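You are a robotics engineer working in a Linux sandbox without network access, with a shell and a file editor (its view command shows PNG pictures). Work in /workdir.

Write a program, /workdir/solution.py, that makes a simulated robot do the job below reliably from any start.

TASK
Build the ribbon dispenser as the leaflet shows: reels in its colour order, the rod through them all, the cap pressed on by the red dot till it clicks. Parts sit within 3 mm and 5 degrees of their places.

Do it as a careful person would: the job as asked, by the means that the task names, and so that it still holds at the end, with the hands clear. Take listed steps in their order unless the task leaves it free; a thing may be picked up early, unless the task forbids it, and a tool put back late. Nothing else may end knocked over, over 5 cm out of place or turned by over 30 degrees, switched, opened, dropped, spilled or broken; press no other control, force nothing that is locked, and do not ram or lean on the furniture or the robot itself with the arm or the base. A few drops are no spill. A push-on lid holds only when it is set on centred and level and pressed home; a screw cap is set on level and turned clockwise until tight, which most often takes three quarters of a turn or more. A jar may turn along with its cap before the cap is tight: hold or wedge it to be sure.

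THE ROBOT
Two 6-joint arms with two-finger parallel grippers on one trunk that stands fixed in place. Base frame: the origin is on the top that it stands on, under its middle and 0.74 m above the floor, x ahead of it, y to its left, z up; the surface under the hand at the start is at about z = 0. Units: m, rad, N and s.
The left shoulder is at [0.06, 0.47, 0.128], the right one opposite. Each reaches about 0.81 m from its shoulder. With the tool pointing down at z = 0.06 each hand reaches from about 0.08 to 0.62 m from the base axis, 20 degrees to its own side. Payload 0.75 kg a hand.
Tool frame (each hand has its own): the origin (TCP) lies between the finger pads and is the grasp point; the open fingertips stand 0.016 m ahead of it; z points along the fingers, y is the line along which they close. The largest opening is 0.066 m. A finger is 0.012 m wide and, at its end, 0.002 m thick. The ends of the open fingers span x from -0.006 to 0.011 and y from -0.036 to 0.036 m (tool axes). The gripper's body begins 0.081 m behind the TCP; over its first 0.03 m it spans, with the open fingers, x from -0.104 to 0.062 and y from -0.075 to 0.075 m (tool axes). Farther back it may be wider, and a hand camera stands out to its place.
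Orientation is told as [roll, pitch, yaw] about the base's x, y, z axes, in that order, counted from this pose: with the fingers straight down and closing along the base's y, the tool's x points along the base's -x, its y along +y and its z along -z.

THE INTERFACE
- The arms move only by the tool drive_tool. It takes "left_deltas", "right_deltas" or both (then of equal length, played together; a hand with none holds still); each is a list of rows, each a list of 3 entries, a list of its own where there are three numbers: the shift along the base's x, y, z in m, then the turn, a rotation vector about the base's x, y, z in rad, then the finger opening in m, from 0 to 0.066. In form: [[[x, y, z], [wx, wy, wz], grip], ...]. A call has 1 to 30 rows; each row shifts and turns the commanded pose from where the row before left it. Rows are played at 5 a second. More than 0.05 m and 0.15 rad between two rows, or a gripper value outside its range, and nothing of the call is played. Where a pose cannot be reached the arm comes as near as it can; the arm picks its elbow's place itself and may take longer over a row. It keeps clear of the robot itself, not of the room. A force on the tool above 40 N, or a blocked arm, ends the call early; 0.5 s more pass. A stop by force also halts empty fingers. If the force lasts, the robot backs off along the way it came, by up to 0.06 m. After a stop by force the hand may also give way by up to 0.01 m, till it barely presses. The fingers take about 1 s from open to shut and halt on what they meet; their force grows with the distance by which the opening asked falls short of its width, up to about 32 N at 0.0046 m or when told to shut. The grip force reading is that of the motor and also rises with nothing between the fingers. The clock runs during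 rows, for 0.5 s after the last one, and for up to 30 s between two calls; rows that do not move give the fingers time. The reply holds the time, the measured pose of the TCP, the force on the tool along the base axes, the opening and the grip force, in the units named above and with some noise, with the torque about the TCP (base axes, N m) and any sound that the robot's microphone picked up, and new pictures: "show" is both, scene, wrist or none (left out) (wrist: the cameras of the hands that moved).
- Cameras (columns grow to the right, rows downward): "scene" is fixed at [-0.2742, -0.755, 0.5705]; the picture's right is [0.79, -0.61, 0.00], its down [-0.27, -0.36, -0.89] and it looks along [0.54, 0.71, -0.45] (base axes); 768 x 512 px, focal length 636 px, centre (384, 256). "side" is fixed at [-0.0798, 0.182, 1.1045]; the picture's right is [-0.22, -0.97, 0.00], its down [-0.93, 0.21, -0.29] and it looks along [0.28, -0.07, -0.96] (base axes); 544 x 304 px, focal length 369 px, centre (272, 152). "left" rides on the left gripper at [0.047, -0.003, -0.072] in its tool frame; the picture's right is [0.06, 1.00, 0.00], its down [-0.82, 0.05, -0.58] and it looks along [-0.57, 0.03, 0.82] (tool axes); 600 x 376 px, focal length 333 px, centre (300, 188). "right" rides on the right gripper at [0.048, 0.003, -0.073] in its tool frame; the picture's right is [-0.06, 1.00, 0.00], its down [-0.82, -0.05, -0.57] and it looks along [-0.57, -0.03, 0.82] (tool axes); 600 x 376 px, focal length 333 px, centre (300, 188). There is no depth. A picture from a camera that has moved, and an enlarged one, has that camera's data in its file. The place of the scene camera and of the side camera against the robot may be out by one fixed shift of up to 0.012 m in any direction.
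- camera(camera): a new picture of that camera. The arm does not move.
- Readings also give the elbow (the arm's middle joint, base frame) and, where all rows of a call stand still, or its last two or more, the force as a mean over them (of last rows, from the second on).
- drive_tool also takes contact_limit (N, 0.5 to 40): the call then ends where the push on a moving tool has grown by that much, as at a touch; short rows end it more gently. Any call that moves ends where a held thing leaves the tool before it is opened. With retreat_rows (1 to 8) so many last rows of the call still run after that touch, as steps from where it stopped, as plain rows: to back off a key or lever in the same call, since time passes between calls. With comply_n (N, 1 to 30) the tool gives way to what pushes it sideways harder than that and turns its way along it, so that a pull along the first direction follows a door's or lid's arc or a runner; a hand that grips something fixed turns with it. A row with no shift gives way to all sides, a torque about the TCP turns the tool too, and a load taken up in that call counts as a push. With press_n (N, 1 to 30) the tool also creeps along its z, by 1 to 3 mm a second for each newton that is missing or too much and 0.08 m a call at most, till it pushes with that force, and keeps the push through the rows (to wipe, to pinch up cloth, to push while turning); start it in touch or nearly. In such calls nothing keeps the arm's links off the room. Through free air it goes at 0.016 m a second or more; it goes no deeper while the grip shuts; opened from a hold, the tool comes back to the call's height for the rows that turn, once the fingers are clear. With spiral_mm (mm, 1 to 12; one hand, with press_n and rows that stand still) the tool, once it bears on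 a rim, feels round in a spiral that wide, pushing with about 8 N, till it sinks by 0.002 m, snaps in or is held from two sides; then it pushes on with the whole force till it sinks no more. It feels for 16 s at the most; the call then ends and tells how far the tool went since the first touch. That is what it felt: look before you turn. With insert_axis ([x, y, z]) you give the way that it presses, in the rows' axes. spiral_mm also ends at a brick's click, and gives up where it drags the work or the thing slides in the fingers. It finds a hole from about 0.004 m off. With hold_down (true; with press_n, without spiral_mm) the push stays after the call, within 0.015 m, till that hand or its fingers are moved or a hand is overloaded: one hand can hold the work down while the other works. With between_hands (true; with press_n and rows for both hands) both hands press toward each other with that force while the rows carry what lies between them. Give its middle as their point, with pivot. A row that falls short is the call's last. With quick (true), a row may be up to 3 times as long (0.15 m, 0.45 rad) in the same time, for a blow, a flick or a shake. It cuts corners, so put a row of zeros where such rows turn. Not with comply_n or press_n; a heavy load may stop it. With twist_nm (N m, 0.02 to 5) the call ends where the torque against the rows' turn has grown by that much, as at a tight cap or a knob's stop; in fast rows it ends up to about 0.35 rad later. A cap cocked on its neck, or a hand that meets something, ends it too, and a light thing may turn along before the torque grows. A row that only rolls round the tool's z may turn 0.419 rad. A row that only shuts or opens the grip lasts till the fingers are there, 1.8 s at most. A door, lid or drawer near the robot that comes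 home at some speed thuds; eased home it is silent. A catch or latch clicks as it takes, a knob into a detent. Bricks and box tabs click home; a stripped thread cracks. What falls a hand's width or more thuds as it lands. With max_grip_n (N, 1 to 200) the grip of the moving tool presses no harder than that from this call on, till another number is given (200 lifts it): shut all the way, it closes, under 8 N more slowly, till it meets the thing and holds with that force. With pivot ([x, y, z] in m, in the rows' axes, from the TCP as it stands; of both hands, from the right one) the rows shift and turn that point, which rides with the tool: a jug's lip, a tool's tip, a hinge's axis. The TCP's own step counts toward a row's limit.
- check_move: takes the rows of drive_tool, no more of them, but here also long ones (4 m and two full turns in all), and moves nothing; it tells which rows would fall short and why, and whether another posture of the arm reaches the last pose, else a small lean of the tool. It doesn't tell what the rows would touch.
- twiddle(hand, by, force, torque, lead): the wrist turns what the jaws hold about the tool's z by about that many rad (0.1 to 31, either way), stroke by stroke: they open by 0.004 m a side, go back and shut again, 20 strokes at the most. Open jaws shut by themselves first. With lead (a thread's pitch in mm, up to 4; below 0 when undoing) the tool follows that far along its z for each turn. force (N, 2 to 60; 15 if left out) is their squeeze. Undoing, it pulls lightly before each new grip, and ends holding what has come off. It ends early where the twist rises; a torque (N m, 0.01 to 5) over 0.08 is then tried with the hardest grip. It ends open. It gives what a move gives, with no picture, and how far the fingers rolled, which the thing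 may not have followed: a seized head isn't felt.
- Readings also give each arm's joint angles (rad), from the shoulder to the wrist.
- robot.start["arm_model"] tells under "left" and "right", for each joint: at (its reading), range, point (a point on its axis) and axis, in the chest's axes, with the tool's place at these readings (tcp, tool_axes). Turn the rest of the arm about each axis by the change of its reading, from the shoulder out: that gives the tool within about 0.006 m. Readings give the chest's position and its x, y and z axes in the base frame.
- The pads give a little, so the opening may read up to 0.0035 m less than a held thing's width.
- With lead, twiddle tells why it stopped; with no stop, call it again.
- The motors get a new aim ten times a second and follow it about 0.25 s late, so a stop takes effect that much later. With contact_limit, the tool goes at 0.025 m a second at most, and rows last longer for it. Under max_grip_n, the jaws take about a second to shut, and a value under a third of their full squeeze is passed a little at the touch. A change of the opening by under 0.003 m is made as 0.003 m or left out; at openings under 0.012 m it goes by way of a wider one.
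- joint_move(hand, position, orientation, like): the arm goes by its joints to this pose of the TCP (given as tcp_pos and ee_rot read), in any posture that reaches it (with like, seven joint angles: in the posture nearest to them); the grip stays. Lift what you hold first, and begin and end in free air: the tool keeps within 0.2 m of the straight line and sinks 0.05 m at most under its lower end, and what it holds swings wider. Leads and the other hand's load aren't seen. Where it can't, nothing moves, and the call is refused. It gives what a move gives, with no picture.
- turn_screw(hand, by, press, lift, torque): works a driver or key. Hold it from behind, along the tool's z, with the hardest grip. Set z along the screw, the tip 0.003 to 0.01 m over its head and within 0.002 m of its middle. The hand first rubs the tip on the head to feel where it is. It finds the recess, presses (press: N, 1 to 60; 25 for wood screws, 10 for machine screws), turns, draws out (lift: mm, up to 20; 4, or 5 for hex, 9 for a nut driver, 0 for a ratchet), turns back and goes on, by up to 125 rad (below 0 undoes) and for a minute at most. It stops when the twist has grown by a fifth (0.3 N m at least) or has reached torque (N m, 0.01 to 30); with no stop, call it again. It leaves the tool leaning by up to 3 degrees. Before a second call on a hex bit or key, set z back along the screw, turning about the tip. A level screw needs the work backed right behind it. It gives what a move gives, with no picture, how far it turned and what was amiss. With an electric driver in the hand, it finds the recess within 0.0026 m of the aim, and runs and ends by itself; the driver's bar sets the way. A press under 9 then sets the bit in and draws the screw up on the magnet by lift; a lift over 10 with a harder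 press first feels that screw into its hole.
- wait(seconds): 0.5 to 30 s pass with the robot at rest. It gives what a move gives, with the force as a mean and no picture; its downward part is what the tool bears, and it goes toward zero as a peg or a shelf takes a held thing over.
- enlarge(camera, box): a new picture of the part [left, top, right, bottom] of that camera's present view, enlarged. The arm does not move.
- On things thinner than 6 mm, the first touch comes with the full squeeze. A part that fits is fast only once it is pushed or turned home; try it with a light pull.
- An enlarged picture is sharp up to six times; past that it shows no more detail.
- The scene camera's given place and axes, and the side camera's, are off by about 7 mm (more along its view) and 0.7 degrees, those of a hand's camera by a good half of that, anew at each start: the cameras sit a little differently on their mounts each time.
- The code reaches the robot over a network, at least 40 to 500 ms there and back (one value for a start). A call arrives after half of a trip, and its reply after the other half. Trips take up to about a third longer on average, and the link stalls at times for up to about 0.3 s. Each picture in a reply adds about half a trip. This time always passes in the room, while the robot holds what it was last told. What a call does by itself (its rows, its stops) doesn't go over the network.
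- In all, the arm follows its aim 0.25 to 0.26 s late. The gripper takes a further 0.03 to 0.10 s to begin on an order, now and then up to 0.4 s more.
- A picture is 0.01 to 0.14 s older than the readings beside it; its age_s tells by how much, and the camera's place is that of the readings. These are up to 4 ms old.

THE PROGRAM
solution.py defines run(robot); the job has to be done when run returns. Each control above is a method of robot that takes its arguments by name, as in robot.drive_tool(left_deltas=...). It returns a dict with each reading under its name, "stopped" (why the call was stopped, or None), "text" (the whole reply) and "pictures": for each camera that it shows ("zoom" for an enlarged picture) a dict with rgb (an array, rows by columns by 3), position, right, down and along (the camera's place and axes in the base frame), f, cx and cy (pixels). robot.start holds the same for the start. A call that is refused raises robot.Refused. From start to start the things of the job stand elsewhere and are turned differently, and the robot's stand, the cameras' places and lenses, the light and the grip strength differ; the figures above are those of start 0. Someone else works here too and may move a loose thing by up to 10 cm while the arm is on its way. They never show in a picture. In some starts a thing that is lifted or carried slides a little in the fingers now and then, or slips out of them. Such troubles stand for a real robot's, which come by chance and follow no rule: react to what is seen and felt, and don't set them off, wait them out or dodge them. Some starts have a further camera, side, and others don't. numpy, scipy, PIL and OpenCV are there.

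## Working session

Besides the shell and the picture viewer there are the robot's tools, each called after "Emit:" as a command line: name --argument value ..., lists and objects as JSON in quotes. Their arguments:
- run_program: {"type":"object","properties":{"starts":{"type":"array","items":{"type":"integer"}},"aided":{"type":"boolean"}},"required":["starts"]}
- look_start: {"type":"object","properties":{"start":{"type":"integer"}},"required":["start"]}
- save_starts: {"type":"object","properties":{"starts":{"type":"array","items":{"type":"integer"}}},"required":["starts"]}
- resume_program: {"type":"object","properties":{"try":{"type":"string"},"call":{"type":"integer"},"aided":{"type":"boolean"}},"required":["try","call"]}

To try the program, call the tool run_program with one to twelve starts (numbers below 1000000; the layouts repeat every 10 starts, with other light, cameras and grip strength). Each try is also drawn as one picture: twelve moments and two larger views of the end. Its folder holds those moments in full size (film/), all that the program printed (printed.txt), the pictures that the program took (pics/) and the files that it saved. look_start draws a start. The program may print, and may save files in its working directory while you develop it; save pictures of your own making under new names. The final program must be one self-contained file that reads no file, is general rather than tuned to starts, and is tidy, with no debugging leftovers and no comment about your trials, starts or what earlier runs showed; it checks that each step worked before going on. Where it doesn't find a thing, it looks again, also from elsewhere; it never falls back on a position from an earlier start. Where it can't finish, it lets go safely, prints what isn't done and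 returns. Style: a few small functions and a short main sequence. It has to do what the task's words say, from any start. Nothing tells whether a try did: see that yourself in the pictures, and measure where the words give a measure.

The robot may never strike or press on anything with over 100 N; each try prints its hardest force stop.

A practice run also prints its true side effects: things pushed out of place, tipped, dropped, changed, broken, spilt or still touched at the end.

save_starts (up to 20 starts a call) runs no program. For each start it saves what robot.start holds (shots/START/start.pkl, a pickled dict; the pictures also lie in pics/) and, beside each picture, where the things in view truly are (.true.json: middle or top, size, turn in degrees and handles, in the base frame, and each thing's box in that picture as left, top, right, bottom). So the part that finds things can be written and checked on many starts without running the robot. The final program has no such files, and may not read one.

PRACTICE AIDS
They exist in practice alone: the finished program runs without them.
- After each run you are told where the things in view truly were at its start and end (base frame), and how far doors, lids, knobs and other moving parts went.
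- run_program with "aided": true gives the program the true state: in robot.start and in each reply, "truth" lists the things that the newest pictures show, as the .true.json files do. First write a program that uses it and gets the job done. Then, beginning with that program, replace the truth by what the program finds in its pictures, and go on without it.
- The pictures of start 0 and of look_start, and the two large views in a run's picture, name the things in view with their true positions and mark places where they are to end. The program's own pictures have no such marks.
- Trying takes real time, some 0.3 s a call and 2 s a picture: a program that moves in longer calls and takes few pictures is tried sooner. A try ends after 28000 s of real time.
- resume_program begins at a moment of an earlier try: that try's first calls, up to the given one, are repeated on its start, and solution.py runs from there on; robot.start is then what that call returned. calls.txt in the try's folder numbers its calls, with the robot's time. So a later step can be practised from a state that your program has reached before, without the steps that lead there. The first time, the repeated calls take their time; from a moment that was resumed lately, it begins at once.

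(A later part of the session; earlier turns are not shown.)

View /workdir/dev/m1.png

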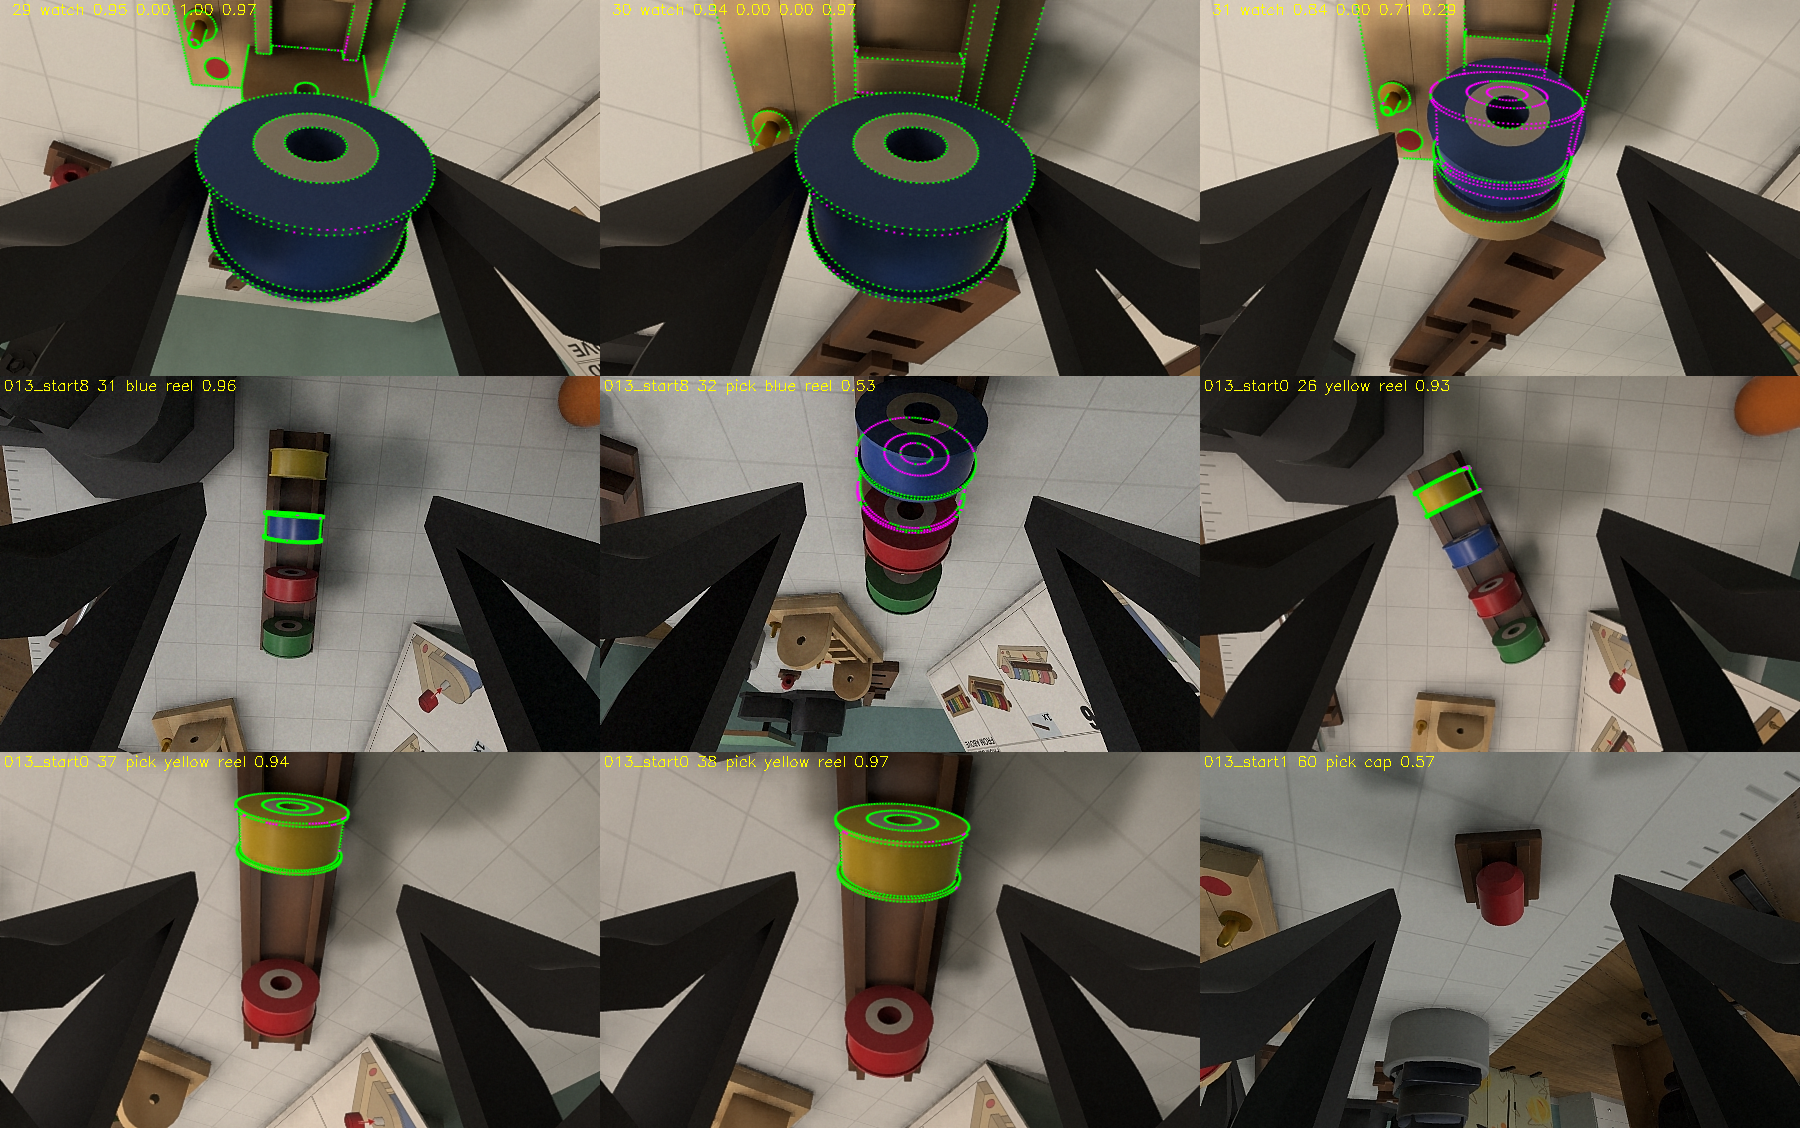

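```bash
cd /workdir; cat dev/build.sh; wc -l src/*; cat src/a_geom.py src/b_shapes.py src/c_fit.py
```

```text
#!/bin/bash
cd /workdir; cat src/[a-y]_*.py > solution.py
if [ "$1" != final ]; then cat dev/z_debug.py >> solution.py; fi
python3 -c "import ast;ast.parse(open('solution.py').read())" && wc -l solution.py
  128 src/a_geom.py
   99 src/b_shapes.py
  116 src/c_fit.py
  129 src/d_arm.py
  106 src/e_see.py
   87 src/f_bench.py
  307 src/g_job.py
  972 total
import itertools

import cv2
import numpy as np
from scipy.spatial import ConvexHull
from scipy.spatial.transform import Rotation

X, Y, Z = np.eye(3)
RADIANS = np.r_[1, 1, 1, np.radians([1, 1, 1])]


# ---------------------------------------------------------------- poses (4 x 4, millimetres)

def pose(place=(0, 0, 0), axes=np.eye(3)):
    matrix = np.eye(4)
    matrix[:3, :3], matrix[:3, 3] = axes, place
    return matrix


def shift(x=0.0, y=0.0, z=0.0):
    return pose((x, y, z))


def spin(vector):
    return cv2.Rodrigues(np.asarray(vector, float))[0]


def turn(axis, degrees):
    return pose(axes=spin(np.radians(degrees) * axis))


def inv(matrix):
    return np.linalg.inv(matrix)


def carry(matrix, points):
    return np.asarray(points, float) @ matrix[:3, :3].T + matrix[:3, 3]


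def unit(vector):
    return vector / np.maximum(np.linalg.norm(vector, axis=-1, keepdims=True), 1e-12)


def twist(matrix):
    """A pose as a shift and a rotation vector."""
    return np.r_[matrix[:3, 3], Rotation.from_matrix(matrix[:3, :3]).as_rotvec()]


def untwist(step):
    return pose(step[:3], spin(step[3:]))


def way(start, end):
    """The shift and the rotation vector, both along the robot's axes, that lead from one pose to another."""
    return np.r_[end[:3, 3] - start[:3, 3], Rotation.from_matrix(end[:3, :3] @ start[:3, :3].T).as_rotvec()]


def moved(start, step):
    return pose(start[:3, 3] + step[:3], spin(step[3:]) @ start[:3, :3])


def gap(a, b):
    """The distance and the angle in degrees between two poses."""
    step = twist(inv(a) @ b)
    return np.linalg.norm(step[:3]), np.degrees(np.linalg.norm(step[3:]))


def heading(matrix):
    return np.degrees(np.arctan2(matrix[1, 0], matrix[0, 0]))


# ---------------------------------------------------------------- shapes

class Shape:
    """Convex solids, which hide what is behind them, and points along the edges that pictures show."""

    def __init__(self):
        self.solids, self.corners, self.dots = [], [], np.zeros((0, 14))

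    def edge(self, a, b, face, other, smooth=False):
        count = max(1, round(np.linalg.norm(b - a) / 1.5))
        along = a + np.outer((np.arange(count) + 0.5) / count, b - a)
        rest = np.tile(np.r_[unit(b - a), face, other, smooth, np.linalg.norm(b - a) / count], (count, 1))
        self.dots = np.vstack([self.dots, np.hstack([along, rest])])

    def solid(self, points, edges=True, standing=False):
        hull = ConvexHull(points)
        self.solids.append(np.unique(hull.equations.round(6), axis=0))
        self.corners.append(hull.points[hull.vertices])
        for i, j in itertools.product(range(len(hull.simplices)), range(3)):
            face, other = hull.equations[[i, hull.neighbors[i, j]], :3]
            on_ground = standing and min(face[2], other[2]) < -0.99
            if edges and i < hull.neighbors[i, j] and face @ other < 0.9999 and not on_ground:
                self.edge(*hull.points[np.delete(hull.simplices[i], j)], face, other, face @ other > 0.85)
        return self

    def box(self, xs, ys, zs, standing=True, edges=True):
        return self.solid(np.array(list(itertools.product(xs, ys, zs)), float), edges, standing)

    def lathe(self, centre, axis, profile, standing=False):
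        return self.solid(np.vstack([ring(np.add(centre, at * axis), axis, r) for at, r in profile]), True, standing)

    def outline(self, points, face):
        points = np.asarray(points, float)
        for a, b in zip(points, np.roll(points, 1, axis=0)):
            self.edge(a, b, face, face)
        return self


def ring(centre, axis, radius, count=40):
    angles = np.arange(count) * 2 * np.pi / count
    return centre + radius * (np.outer(np.cos(angles), np.roll(axis, 1)) + np.outer(np.sin(angles), np.roll(axis, 2)))


def hidden(eye, points, bodies):
    """Which of the points lie in or behind one of the bodies, seen from the eye."""
    result = np.zeros(len(points), bool)
    for body in bodies:
        back = inv(body.pose)
        start, ends = carry(back, eye), carry(back, points)
        for planes in body.shape.solids:
            a = planes[:, :3] @ start + planes[:, 3] + 0.05
            b = ends @ planes[:, :3].T + planes[:, 3] + 0.05
            cross = a / np.where(np.abs(a - b) < 1e-9, 1e-9, a - b)
            enter = np.where(a > b, cross, 0).max(axis=1)
            leave = np.where(a <= b, cross, 1).min(axis=1)
            result |= np.maximum(enter, 0) < np.minimum(leave, 1)
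    return result


# ---------------------------------------------------------------- the kit (x runs along the rod, toward the red dot)

def base_shape():
    shape = Shape().box((-100, 100), (-50, 50), (0, 18)).outline(ring(np.array([89, -35, 18]), Z, 6.35), Z)
    for k in (-1, 1):
        shape.box((-73.35, 73.35), (10 + k * 17.1, 10 + k * 23.9), (18, 25.7))
        shape.outline([(k * x, 10 + y, 18) for x, y in [(73.7, -20.3), (86.3, -20.3), (86.3, 20.3), (73.7, 20.3)]], Z)
        shape.lathe((k * 65, -39, 18), Z, [(0, 7), (3, 7)], standing=True)
        shape.lathe((k * 65, -39, 18), Z, [(3, 2.95), (14.7, 2.95), (17, 1.85)], standing=True)
    for x in (-39.85, 0, 39.85):
        shape.box((x - 5.55, x + 5.55), (-6.8, 26.8), (18, 28.5))
    return shape


def cheek_shape():
    """The origin is the middle of the hole."""
    arch = [(27.9 * np.cos(a), 27.9 * np.sin(a)) for a in np.linspace(0, np.pi, 13)] + [(-27.9, -31), (27.9, -31)]
    shape = Shape().solid(np.array([(x, y, z) for y, z in arch for x in (-5.95, 5.95)]))
    shape.box((-5.95, 5.95), (-20, 20), (-41, -31), standing=False)
    shape.dots = shape.dots[(np.abs(shape.dots[:, 2] + 31) > 0.1) | (np.abs(shape.dots[:, 1]) > 20.1)]
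    return shape.outline(ring(5.95 * X, X, 5), X).outline(ring(-5.95 * X, X, 5), -X)


def reel_shape():
    shape = Shape().lathe((0, 0, 0), X, [(-10.5, 26.2), (10.5, 26.2)])
    for k in (-1, 1):
        shape.lathe((0, 0, 0), X, [(k * 12, 28), (k * 10.5, 28)])
        shape.outline(ring(k * 12 * X, X, 7.55), k * X).outline(ring(k * 12 * X, X, 15), k * X)
    return shape


def rod_shape():
    """The origin is where the shaft leaves the knob."""
    shape = Shape().lathe((0, 0, 0), X, [(0, 3.95), (185, 3.95), (187, 2.2)])
    return shape.lathe((0, 0, 0), X, [(-26, 7), (-22, 11), (-3, 11), (0, 9)])


def cap_shape():
    """The origin is the mouth of the hole."""
    shape = Shape().lathe((0, 0, 0), X, [(0, 11), (22, 11), (25, 8)])
    return shape.outline(ring(0 * X, X, 4.5), -X)


def bar_shape():
    shape = Shape().box((-78, 78), (-9, 9), (-6, 6), standing=False)
    for x, k in itertools.product((-65, 65), (-1, 1)):
        shape.outline(ring(np.array([x, 0, 6 * k]), Z, 3.5), k * Z)
    return shape


def board_shape():
    shape = Shape().box((-125, -5), (-40, 40), (0, 18)).box((-5, 125), (-40, 40), (0, 7.8))
    return shape.box((15, 24.5), (-40, 40), (7.8, 18)).box((105.5, 115), (-40, 40), (7.8, 18))


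def cradle_shape():
    shape = Shape().box((-125, 125), (-32, 32), (0, 6.5))
    return shape.box((-125, 125), (-23.9, -17.3), (6.5, 15.7)).box((-125, 125), (17.3, 23.9), (6.5, 15.7))


def rod_rest_shape():
    shape = Shape().box((-80, 80), (-20, 20), (0, 6.5))
    for x, k in itertools.product((-55, 55), (-1, 1)):
        shape.box((x - 5, x + 5), (k * 4.8, k * 20), (6.5, 24))
    return shape.box((-60, -50), (-5, 5), (6, 20), edges=False).box((50, 60), (-5, 5), (6, 20), edges=False)


def cap_rest_shape():
    shape = Shape().box((-20, 20), (-20, 20), (0, 8))
    return shape.box((-20, 20), (-14, -8), (8, 12.5)).box((-20, 20), (8, 14), (8, 12.5))


def finger_shape(opening):
    """Both fingers in the tool's frame, as the hand's own camera sees them."""
    shape = Shape()
    for k in (-1, 1):
        def at(x, y, z):
            return np.array([x, k * (opening / 2 + y), z])
        for a, b in [(at(7.4, 0, 16), at(-2.4, 0, 16)), (at(-2.4, 0, 16), at(-20.7, 5.1, -34.2)),
                     (at(7.4, 1.85, 16), at(13.5, 15.2, -14.1))]:
            shape.edge(a, b, -Z, -Z)
    return shape


def finger_cover(opening):
    """The fingers with a margin round them: no edge is looked for behind this."""
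    shape = Shape()
    for k in (-1, 1):
        wedge = [(x, y, 17) for x in (-3.5, 8.5) for y in (-1, 3)] + [(x, y, -35) for x in (-22, 19) for y in (4, 26)]
        knuckle = list(itertools.product((-30, 30), (4.5, 70), (-38, -60)))
        for points in (wedge, knuckle):
            shape.solid(np.array(points) * [1, k, 1] + k * opening / 2 * Y, edges=False)
    return shape


BASE, CHEEK, REEL, ROD, CAP, BAR = base_shape(), cheek_shape(), reel_shape(), rod_shape(), cap_shape(), bar_shape()
BOARD, CRADLE, ROD_REST, CAP_REST = board_shape(), cradle_shape(), rod_rest_shape(), cap_rest_shape()


# ---------------------------------------------------------------- fitting shapes to pictures

class Body:
    """A shape at a pose. A fit may move it by about its slack (mm and degrees, own axes), and with its carrier."""

    def __init__(self, shape, at, slack=None, carrier=None):
        self.shape, self.pose, self.guess, self.slack, self.carrier = shape, at, at, slack, carrier
        self.match, self.seen, self.doubt = 0.0, 0.0, None


class View:
    """A picture and the pose of its camera (x to the right, y down, z ahead)."""

    def __init__(self, picture, at):
        self.pose, self.rgb = at, picture["rgb"]
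        self.image = cv2.GaussianBlur(np.sqrt(self.rgb.astype(np.float32) + 4) * 16, (0, 0), 0.8)
        self.f, self.centre = picture["f"], np.array([picture["cx"], picture["cy"]]) - 0.5
        self.size = np.array(self.rgb.shape[1::-1])

    def project(self, points):
        local = carry(inv(self.pose), points)
        return self.f * local[..., :2] / np.maximum(local[..., 2:], 1e-3) + self.centre

    def inside(self, pixels, margin=0):
        return np.all((pixels >= margin) & (pixels <= self.size - 1 - margin), axis=-1)

    def sample(self, pixels, image=None):
        pixels = pixels.astype(np.float32)
        image = self.image if image is None else image
        return cv2.remap(image, pixels[..., 0], pixels[..., 1], cv2.INTER_LINEAR, borderMode=cv2.BORDER_REPLICATE)


def visible_edges(view, body, bodies):
    """The body's edge points that the view shows: their own coordinates, pixel normals and pixel lengths."""
    dots = body.shape.dots
    to_eye = unit(carry(inv(body.pose), view.pose[:3, 3]) - dots[:, :3])
    front, other = (dots[:, 6:9] * to_eye).sum(1), (dots[:, 9:12] * to_eye).sum(1)
    dots = dots[np.where(dots[:, 12] > 0, front * other < 0, np.maximum(front, other) > 0.03)]
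    dots = dots[view.inside(view.project(carry(body.pose, dots[:, :3])), 3)]
    dots = dots[~hidden(view.pose[:3, 3], carry(body.pose, dots[:, :3]), bodies)]
    pixels = view.project(carry(body.pose, dots[:, :3]))
    along = view.project(carry(body.pose, dots[:, :3] + dots[:, 3:6] * dots[:, 13:])) - pixels
    return dots[:, :3], unit(along[:, ::-1] * [1, -1]), np.linalg.norm(along, axis=1)


def edge_candidates(view, pixels, normals, reach):
    """The four strongest colour steps along each normal, as offsets in pixels and strengths."""
    steps = np.arange(-reach - 1, reach + 1.01, 0.5)
    line = pixels[:, None] + steps[None, :, None] * normals[:, None]
    side = normals[:, None, ::-1] * [1, -1]
    colours = sum(view.sample(line + k * side) for k in (-1.5, 0, 1.5)) / 3
    slope = np.linalg.norm(colours[:, 2:] - colours[:, :-2], axis=2)
    before, here, after = slope[:, :-2], slope[:, 1:-1], slope[:, 2:]
    strength = np.where((here >= before) & (here > after), here, 0)
    offset = steps[2:-2] + 0.25 * (before - after) / np.minimum(before - 2 * here + after, -1e-6)
    best = np.argsort(-strength, axis=1)[:, :4]
    return np.take_along_axis(offset, best, 1), np.take_along_axis(strength, best, 1)


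class Trace:
    """The edge points of one body in one view, with the places where the picture may show them."""

    def __init__(self, view, body, bodies, reach):
        self.view, self.body = view, body
        self.points, self.normals, length = visible_edges(view, body, bodies)
        self.share = np.minimum(length / 4, 1)
        if len(self.points):
            self.pixels = view.project(carry(body.pose, self.points))
            self.offsets, strength = edge_candidates(view, self.pixels, self.normals, reach)
            self.trust = np.clip(strength - 1.5, 0, None) ** 2 / (strength ** 2 + 25)

    def misses(self, spread):
        """How far the likeliest colour step lies from each edge point, and how much it counts."""
        moved = ((self.view.project(carry(self.body.pose, self.points)) - self.pixels) * self.normals).sum(1)
        misses = self.offsets - moved[:, None]
        weights = self.trust * np.exp(-0.5 * (misses / spread) ** 2)
        rows, best = np.arange(len(misses)), weights.argmax(1)
        return misses[rows, best], weights[rows, best]

    def slopes(self, mover):
        """The pixels by which the edge points move along their normals as that body moves."""
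        if mover not in (self.body, self.body.carrier):
            return np.zeros((len(self.points), 6))
        world = carry(self.body.pose, self.points)
        local = carry(inv(self.view.pose), world)
        pull = np.c_[self.normals, -(self.normals * local[:, :2]).sum(1) / local[:, 2]] * self.view.f / local[:, 2:]
        pull = pull @ self.view.pose[:3, :3].T @ mover.pose[:3, :3]
        return np.c_[pull, np.cross(carry(inv(mover.pose), world), pull)]


def fit(view, bodies, covers=(), reaches=(10, 5, 3)):
    """Move the bodies until their edges lie on those in the picture."""
    stiffness = np.concatenate([body.slack * RADIANS for body in bodies]) ** -2.0
    for reach in reaches:
        traces = [Trace(view, body, [*bodies, *covers], reach) for body in bodies]
        traces = [trace for trace in traces if len(trace.points)]
        for spread in reach * np.array([0.6, 0.5, 0.4, 0.3, 0.25, 0.25]):
            normal = np.diag(stiffness)
            right = -stiffness * np.concatenate([twist(inv(body.guess) @ body.pose) for body in bodies])
            for trace in traces:
                misses, weights = trace.misses(spread)
                slopes = np.hstack([trace.slopes(body) for body in bodies])
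                weighted = slopes.T * weights * trace.share / spread ** 2
                normal, right = normal + weighted @ slopes, right + weighted @ misses
            for body, step in zip(bodies, np.linalg.solve(normal, right).reshape(-1, 6)):
                motion = body.pose @ untwist(step) @ inv(body.pose)
                body.pose = motion @ body.pose
                for load in (other for other in bodies if other.carrier is body):
                    load.pose, load.guess = motion @ load.pose, motion @ load.guess
    for body, doubt in zip(bodies, np.sqrt(np.diag(np.linalg.inv(normal))).reshape(-1, 6)):
        body.doubt, body.match, body.seen = doubt, 0.0, 0.0
    for trace in traces:
        trace.body.seen = trace.share.sum()
        trace.body.match = trace.share @ np.minimum(3 * trace.misses(1.0)[1], 1) / max(trace.body.seen, 1)
```

```bash
cd /workdir; cat src/d_arm.py src/e_see.py src/f_bench.py
```

```text
# ---------------------------------------------------------------- the arms

OPEN = 66.0
JOINTS = [0, 1, 3, 4, 5, 6]
DEAD_BAND = np.array([3, 17, 7.5, 1.3, 3.2, 1.5]) / 1000
CAMERA_MOUNT = {"left": untwist(np.array([47.6, -3.0, -73.3, -0.490, -0.461, 1.459])),
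                "right": untwist(np.array([47.5, 2.9, -74.0, -0.469, -0.498, 1.574]))}


class Trouble(Exception):
    """A step did not work."""


class Arm:
    """One arm. Its poses are true ones: the readings with the errors of the joints and the tool taken out."""

    def __init__(self, robot, side):
        self.robot, self.side = robot, side
        model, chest = robot.start["arm_model"][side], 1000 * np.array(robot.start["chest position"])
        self.pivots, self.axes = 1000 * np.array(model["point"])[JOINTS] + chest, unit(np.array(model["axis"])[JOINTS])
        self.zero, self.limits = np.array(model["at"])[JOINTS], np.array(model["range"])[JOINTS]
        self.home = pose(1000 * np.array(model["tcp"]) + chest,
                         Rotation.from_matrix(np.transpose(model["tool_axes"])).as_matrix())
        self.errors, self.band, self.grip, self.eye = np.zeros(12), DEAD_BAND.copy(), OPEN, CAMERA_MOUNT[side]
        self.read(robot.start)
        self.aim = self.joints

    def chain(self, joints):
        """The tool's pose at these joint angles, and how it moves with each of them."""
        frame, pivots, axes = np.eye(4), [], []
        for pivot, axis, angle in zip(self.pivots, self.axes, joints - self.zero):
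            pivots.append(carry(frame, pivot))
            axes.append(frame[:3, :3] @ axis)
            frame = frame @ pose(pivot, spin(angle * axis)) @ pose(-pivot)
        tool = frame @ self.home
        return tool, np.vstack([np.cross(axes, tool[:3, 3] - pivots).T, np.transpose(axes)])

    def solve(self, goal, joints):
        for _ in range(20):
            tool, slopes = self.chain(joints)
            step = np.linalg.solve(slopes, way(tool, goal))
            joints = joints + step / max(1, np.abs(step).max() / 0.3)
            if np.abs(step).max() < 1e-4:
                return joints
        raise Trouble(f"the {self.side} arm does not reach far enough")

    def read(self, reply):
        axes = Rotation.from_euler("xyz", reply[f"{self.side}_ee_rot"]).as_matrix() @ np.diag([-1, 1, -1])
        told = pose(1000 * np.array(reply[f"{self.side}_tcp_pos"]), axes)
        self.joints = self.solve(told, np.array(reply[f"{self.side}_joint angles"])[JOINTS])
        self.opening, self.reply = 1000 * reply[f"{self.side}_opening"], reply

    @property
    def at(self):
        return self.chain(self.joints + self.errors[:6])[0] @ untwist(self.errors[6:])

    def path(self, goals, pace=25):
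        """The joint readings, row by row, along straight lines through these poses."""
        start, path = self.at, [self.joints]
        for goal in goals:
            step = way(start, goal)
            count = int(max(np.linalg.norm(step[:3]), 250 * np.linalg.norm(step[3:])) / pace) + 1
            for share in np.arange(1, count + 1) / count:
                tool = moved(start, share * step) @ inv(untwist(self.errors[6:]))
                path.append(self.solve(tool, path[-1] + self.errors[:6]) - self.errors[:6])
            start = goal
        if np.any(path[1:] < self.limits[:, 0] + 0.02) or np.any(path[1:] > self.limits[:, 1] - 0.02):
            raise Trouble(f"a joint of the {self.side} arm is at its end")

    def rows(self, aims, whole=False):
        tools, rows = [self.chain(aim)[0] for aim in (self.aim, *aims)], []
        for start, end in zip(tools, tools[1:]):
            step = way(start, end) * [0.001, 0.001, 0.001, 1, 1, 1]
            count = 1 if whole else int(max(np.linalg.norm(step[:3]) / 0.049, np.linalg.norm(step[3:]) / 0.149)) + 1
            rows += [[(step[:3] / count).tolist(), (step[3:] / count).tolist(), self.grip / 1000]] * count
        return rows

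    def reaches(self, *goals):
        try:
            rows = self.rows([self.path(goals[:count + 1])[-1] for count in range(len(goals))], whole=True)
        except Trouble:
            return False
        return "would fall short" not in self.robot.check_move(**{f"{self.side}_deltas": rows})["text"]

    def move(self, *goals, pace=25, free=True):
        """Go through the poses. Each joint's aim leads by its dead band; in free air, sag and band are learnt."""
        path = self.path(goals, pace)
        steps = np.diff(path, axis=0)
        senses = np.sign(steps) * (np.abs(steps) > 0.0005)
        aims = list(path[1:] + senses * self.band)
        play({self: [path[0] + senses[0] * self.band, *aims, aims[-1], aims[-1], path[-1]]})
        if free:
            miss = np.clip((path[-1] - self.joints) * np.abs(senses[-1]), -0.025, 0.025)
            far = np.abs(path[-1] - path[0]).max() > 0.1
            self.aim = self.aim - (0.8 if far else 0.5) * miss
            self.band = np.clip(self.band + 0.1 * senses[-1] * miss * (not far), 0.6 * DEAD_BAND, 1.6 * DEAD_BAND)

    def settle(self, *goals, within=1.2, pace=25):
        """Go through the poses and end close to the last one."""
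        self.move(*goals, pace=pace)
        for _ in range(7):
            distance, angle = gap(self.at, goals[-1])
            if max(distance, 2 * angle) < within:
                break
            self.move(goals[-1])

    def fingers(self, opening):
        self.grip = opening
        play({self: [self.aim] * 3})

    def look(self):
        return View(self.robot.camera(camera=self.side)["pictures"][self.side], self.at @ self.eye)


def play(plans):
    """Move the arms together through their joint aims, and give the robot's reply."""
    rows = {arm: arm.rows(aims) for arm, aims in plans.items()}
    for first in range(0, max(map(len, rows.values())), 30):
        reply = next(iter(plans)).robot.drive_tool(**{f"{arm.side}_deltas": rows[arm][first:first + 30] for arm in plans})
        cut_short = reply["stopped"] or "out of reach" in reply["text"]
        for arm, aims in plans.items():
            arm.read(reply)
            arm.aim = arm.joints if cut_short else aims[-1]
        if cut_short:
            raise Trouble(f"a move was cut short: {reply['stopped'] or 'out of reach'}")
    return reply


# ---------------------------------------------------------------- finding things by colour and outline

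HUES = {"red": (-2, 10, 0.35), "dark": (19, 10.5, 0.13), "pale": (34.5, 6.5, 0.18),
        "yellow": (48, 8, 0.35), "green": (128, 25, 0.2), "blue": (223, 15, 0.3)}
GRIP_SLACK = (2, 0.7, 2, 1.5, 3, 1.5)
TABLE = np.mgrid[-90:430:5, -520:520:5, :1].reshape(3, -1).T


def colour_mask(view, colour):
    """Where the picture has this colour, with the pale table top taken as white."""
    image = cv2.GaussianBlur(view.rgb.astype(np.float32), (0, 0), 1) + 1
    low, high = image.min(axis=2), image.max(axis=2)
    white = np.median(image[(low > 0.6 * high) & (low >= 0.75 * np.percentile(low, 97))], axis=0)
    hue, saturation, value = cv2.split(cv2.cvtColor(image / white, cv2.COLOR_RGB2HSV))
    middle, width, least = HUES[colour]
    return (np.abs((hue - middle + 180) % 360 - 180) < width) & (saturation > least) & (value > 0.08)


def silhouette(view, bodies):
    mask = np.zeros(view.rgb.shape[:2], np.uint8)
    for body in bodies:
        for corners in body.shape.corners:
            pixels = view.project(carry(body.pose, corners))
            if np.abs(pixels).max() < 1e5:
                cv2.fillConvexPoly(mask, cv2.convexHull(pixels.round().astype(np.int32)), 1)
    return mask > 0


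def colour_evidence(view, colour, covers):
    """+1 where the picture has the colour, -1 where it has not, 0 behind the covers and on its rim."""
    evidence = np.where(colour_mask(view, colour), 1, -1) * ~silhouette(view, covers)
    evidence[[0, -1]] = evidence[:, [0, -1]] = 0
    return evidence.astype(np.float32)


def probes(shape):
    """Points just inside a shape, and points on a wider outline round it."""
    dots = shape.dots[np.linspace(0, len(shape.dots) - 1, 90).astype(int)]
    inner = dots[:, :3] - 2.5 * unit(dots[:, 6:9] + dots[:, 9:12])
    low, high = dots[:, :3].min(axis=0), dots[:, :3].max(axis=0)
    return inner, (dots[:, :3] + 12 * (2 * dots[:, :3] - low - high) / (high - low) * [1, 1, 0.3])[::2]


def colour_guesses(view, shape, evidence, lie):
    """The poses, lying so on the table, at which the shape covers a patch of the colour best: some for each patch."""
    inner, outer = (carry(lie, points) for points in probes(shape))
    patches = cv2.connectedComponents((cv2.dilate(evidence, np.ones((7, 7))) > 0).astype(np.uint8))[1]
    places = TABLE[view.inside(view.project(TABLE + inner.mean(axis=0) * Z))]
    labels = patches[tuple(view.project(places + inner.mean(axis=0) * Z).astype(int).T[::-1])]
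    places, labels = places[labels > 0], labels[labels > 0]
    turns = [turn(Z, yaw) @ shift(*-inner.mean(axis=0)[:2]) for yaw in range(0, 360, 10)] if len(places) else []
    scores = np.array([sum(weight * view.sample(view.project(places[:, None] + carry(turned, points)), evidence).mean(axis=1)
                           for weight, points in ((1, inner), (-0.5, outer))) for turned in turns])
    guesses = []
    for label in sorted(set(labels), key=lambda label: -scores[:, labels == label].max())[:4]:
        own, ranked = [], np.where(labels == label, scores, 0)
        for i, j in zip(*np.unravel_index(np.argsort(-ranked, axis=None)[:300], ranked.shape)):
            guess = pose(places[j]) @ turns[i] @ lie
            if ranked[i, j] > 0.4 and len(own) < 8 and all(np.any(np.greater(gap(guess, g), (16, 15))) for g in own):
                own.append(guess)
        guesses += own
    return guesses


def fitted(view, shape, guess, covers, slack, reaches=(10, 5, 3), start=None):
    body = Body(shape, guess, slack)
    body.pose = body.pose if start is None else start
    fit(view, [body], covers, reaches)
    return body


def merit(body):
    return body.match * body.seen ** 0.25


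def polished(view, body, covers, stride=7):
    """Fit again from poses round the one found, for as long as that makes the fit better."""
    for _ in range(3):
        centre = body.pose
        starts = [pose(k * stride * axis) @ centre for axis in (*centre[:3, :2].T, view.pose[:3, 2]) for k in (-1, 1)]
        best = max((fitted(view, body.shape, body.guess, covers, body.slack, start=at) for at in starts), key=merit)
        if merit(best) < 1.02 * merit(body):
            break
        body = best
    return body


def fit_in_hand(view, shape, guess, tool, covers):
    """Fit a held part, which may have slid and turned between the fingers."""
    body = fitted(view, shape, guess, covers, GRIP_SLACK)
    if body.match > 0.88:
        return body
    slid = [tool @ shift(x, 0, z) @ turn(Y, pitch) @ inv(tool) @ guess
            for x, z, pitch in itertools.product(range(-8, 9, 4), range(-6, 16, 3), (-14, 0, 14))]
    best = max((fitted(view, shape, at, covers, GRIP_SLACK) for at in slid), key=merit)
    return best if merit(best) > 1.1 * merit(body) else body


def search(view, shape, colour, lie, covers, tilt=2):
    """The best fit of the shape to a patch of its colour, or None."""
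    evidence = colour_evidence(view, colour, covers)
    fits = [fitted(view, shape, guess, covers, (10, 10, 8, tilt, tilt, 8), (16, 10, 5, 3))
            for guess in colour_guesses(view, shape, evidence, lie)]
    return max((polished(view, body, covers) for body in sorted(fits, key=merit)[-2:]), key=merit, default=None)


# ---------------------------------------------------------------- what is where

REEL_ORDER = ("red", "yellow", "green", "blue")
AXIS = shift(0, 10, 48.5)
ARM_DOUBT = np.r_[[0.03] * 6, 1, 1, 1, 0.01, 0.01, 0.01]


def tool_pose(place, yaw=0.0, lean=0.0):
    """Fingers down, leaning away from the camera; at yaw 0 the camera looks along x."""
    return pose(place) @ turn(Z, yaw + 180) @ turn(X, 180) @ turn(Y, -lean)


class Part:
    """A part of the kit. It lies loose at a pose, is in a hand, or is on the base at a pose in the base's frame."""

    def __init__(self, name, shape, colour, height, seat, play):
        self.name, self.shape, self.colour, self.height, self.seat, self.play = name, shape, colour, height, seat, play
        self.pose = self.on_base = self.in_hand = self.hand = None


class Bench:
    def __init__(self, robot):
        self.left, self.right = Arm(robot, "left"), Arm(robot, "right")
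        self.cheeks = [Part("cheek", CHEEK, "pale", 49, AXIS @ shift(x), (0.5, 0.3, 0.5, 0.5, 1, 0.5)) for x in (-80, 80)]
        self.reels = [Part(f"{colour} reel", REEL, colour, 38, AXIS @ shift(x), (2, 0.5, 0.5, 1, 1.5, 1.5))
                      for colour, x in zip(REEL_ORDER, (-60, -20, 20, 60))]
        self.rod = Part("rod", ROD, "dark", 24, AXIS @ shift(-86), (3, 1.5, 2, 1, 1.5, 1))
        self.cap = Part("cap", CAP, "red", 20, AXIS @ shift(87), (3, 1, 1, 1, 2, 2))
        self.bar = Part("guide bar", BAR, "dark", 24, shift(0, -39, 27), (0.7, 0.7, 3, 2, 2, 0.5))
        self.parts = [*self.cheeks, *self.reels, self.rod, self.cap, self.bar]
        self.base = self.level = None
        self.doubt = np.diag(np.r_[ARM_DOUBT, ARM_DOUBT, 100, 100, 1] ** 2)

    def where(self, part):
        if part.hand:
            return part.hand.at @ part.in_hand
        return part.pose if part.on_base is None else self.base @ part.on_base

    def covers(self, arm, but=()):
        """Everything known that may hide something from this arm's camera."""
        bodies = [Body(part.shape, self.where(part)) for part in self.parts
                  if part not in but and self.where(part) is not None]
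        bodies += [Body(BASE, self.base)] if self.base is not None and BASE not in but else []
        return [Body(finger_cover(arm.opening), arm.at), *bodies]

    def learn(self, arm, seen):
        """The base lies flat and stays put: what a sight of it says against that is an error of the arm."""
        if self.level is None:
            self.level = shift(*seen.pose[:2, 3]) @ turn(Z, heading(seen.pose))
        tool, slopes = arm.at, np.zeros((6, 27))
        own = np.hstack([arm.chain(arm.joints + arm.errors[:6])[1], np.kron(np.eye(2), tool[:3, :3])])
        own[:3] += np.cross(own[3:].T, seen.pose[:3, 3] - tool[:3, 3]).T
        slopes[:, np.arange(12) + 12 * (arm is self.right)], slopes[[0, 1, 5], [24, 25, 26]] = -own, 1
        to_base = np.kron(np.eye(2), self.level[:3, :3].T)
        slopes, miss = to_base @ slopes, to_base @ way(self.level, seen.pose)
        noise = np.diag((2 * seen.doubt) ** 2 + (RADIANS * [0.4, 0.4, 0.4, 0.15, 0.15, 0.15]) ** 2)
        pushed = miss @ np.linalg.solve(slopes @ self.doubt @ slopes.T + noise, miss) > 25
        self.doubt[24:, 24:] += np.diag([100, 100, 1] if pushed else [0.3, 0.3, 0.002]) ** 2
        gain = self.doubt @ slopes.T @ np.linalg.inv(slopes @ self.doubt @ slopes.T + noise)
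        step, self.doubt = gain @ miss, self.doubt - gain @ slopes @ self.doubt
        self.left.errors, self.right.errors = self.left.errors + step[:12], self.right.errors + step[12:24]
        self.level = moved(self.level, np.r_[step[24:26], 0, 0, 0, step[26]])
        self.base = arm.at @ inv(tool) @ seen.pose

    def watch(self, arm, slack=2.0):
        """Take a picture, and fit the base, the parts on it and the part in this hand to it."""
        view = arm.look()
        base = Body(BASE, self.base, slack * np.array([1, 1, 1, 0.3, 0.3, 0.5]))
        bodies = {part: Body(part.shape, self.where(part), part.play, base) for part in self.parts
                  if part.on_base is not None and not part.hand}
        for part in (part for part in self.parts if part.hand is arm):
            bodies[part] = fit_in_hand(view, part.shape, self.where(part), arm.at, self.covers(arm, but=[part]))
        covers = self.covers(arm, but=[BASE, *bodies])
        fit(view, [base, *bodies.values()], covers)
        note("watch", view, [base, *bodies.values()], covers)
        for part, body in bodies.items():
            part.sight = body
            if body.match > 0.6 and body.seen > 20:
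                if part.hand:
                    part.in_hand = inv(arm.at) @ body.pose
                else:
                    part.on_base = inv(base.pose) @ body.pose
        if base.match > 0.6:
            self.learn(arm, base)
        return base, bodies
```

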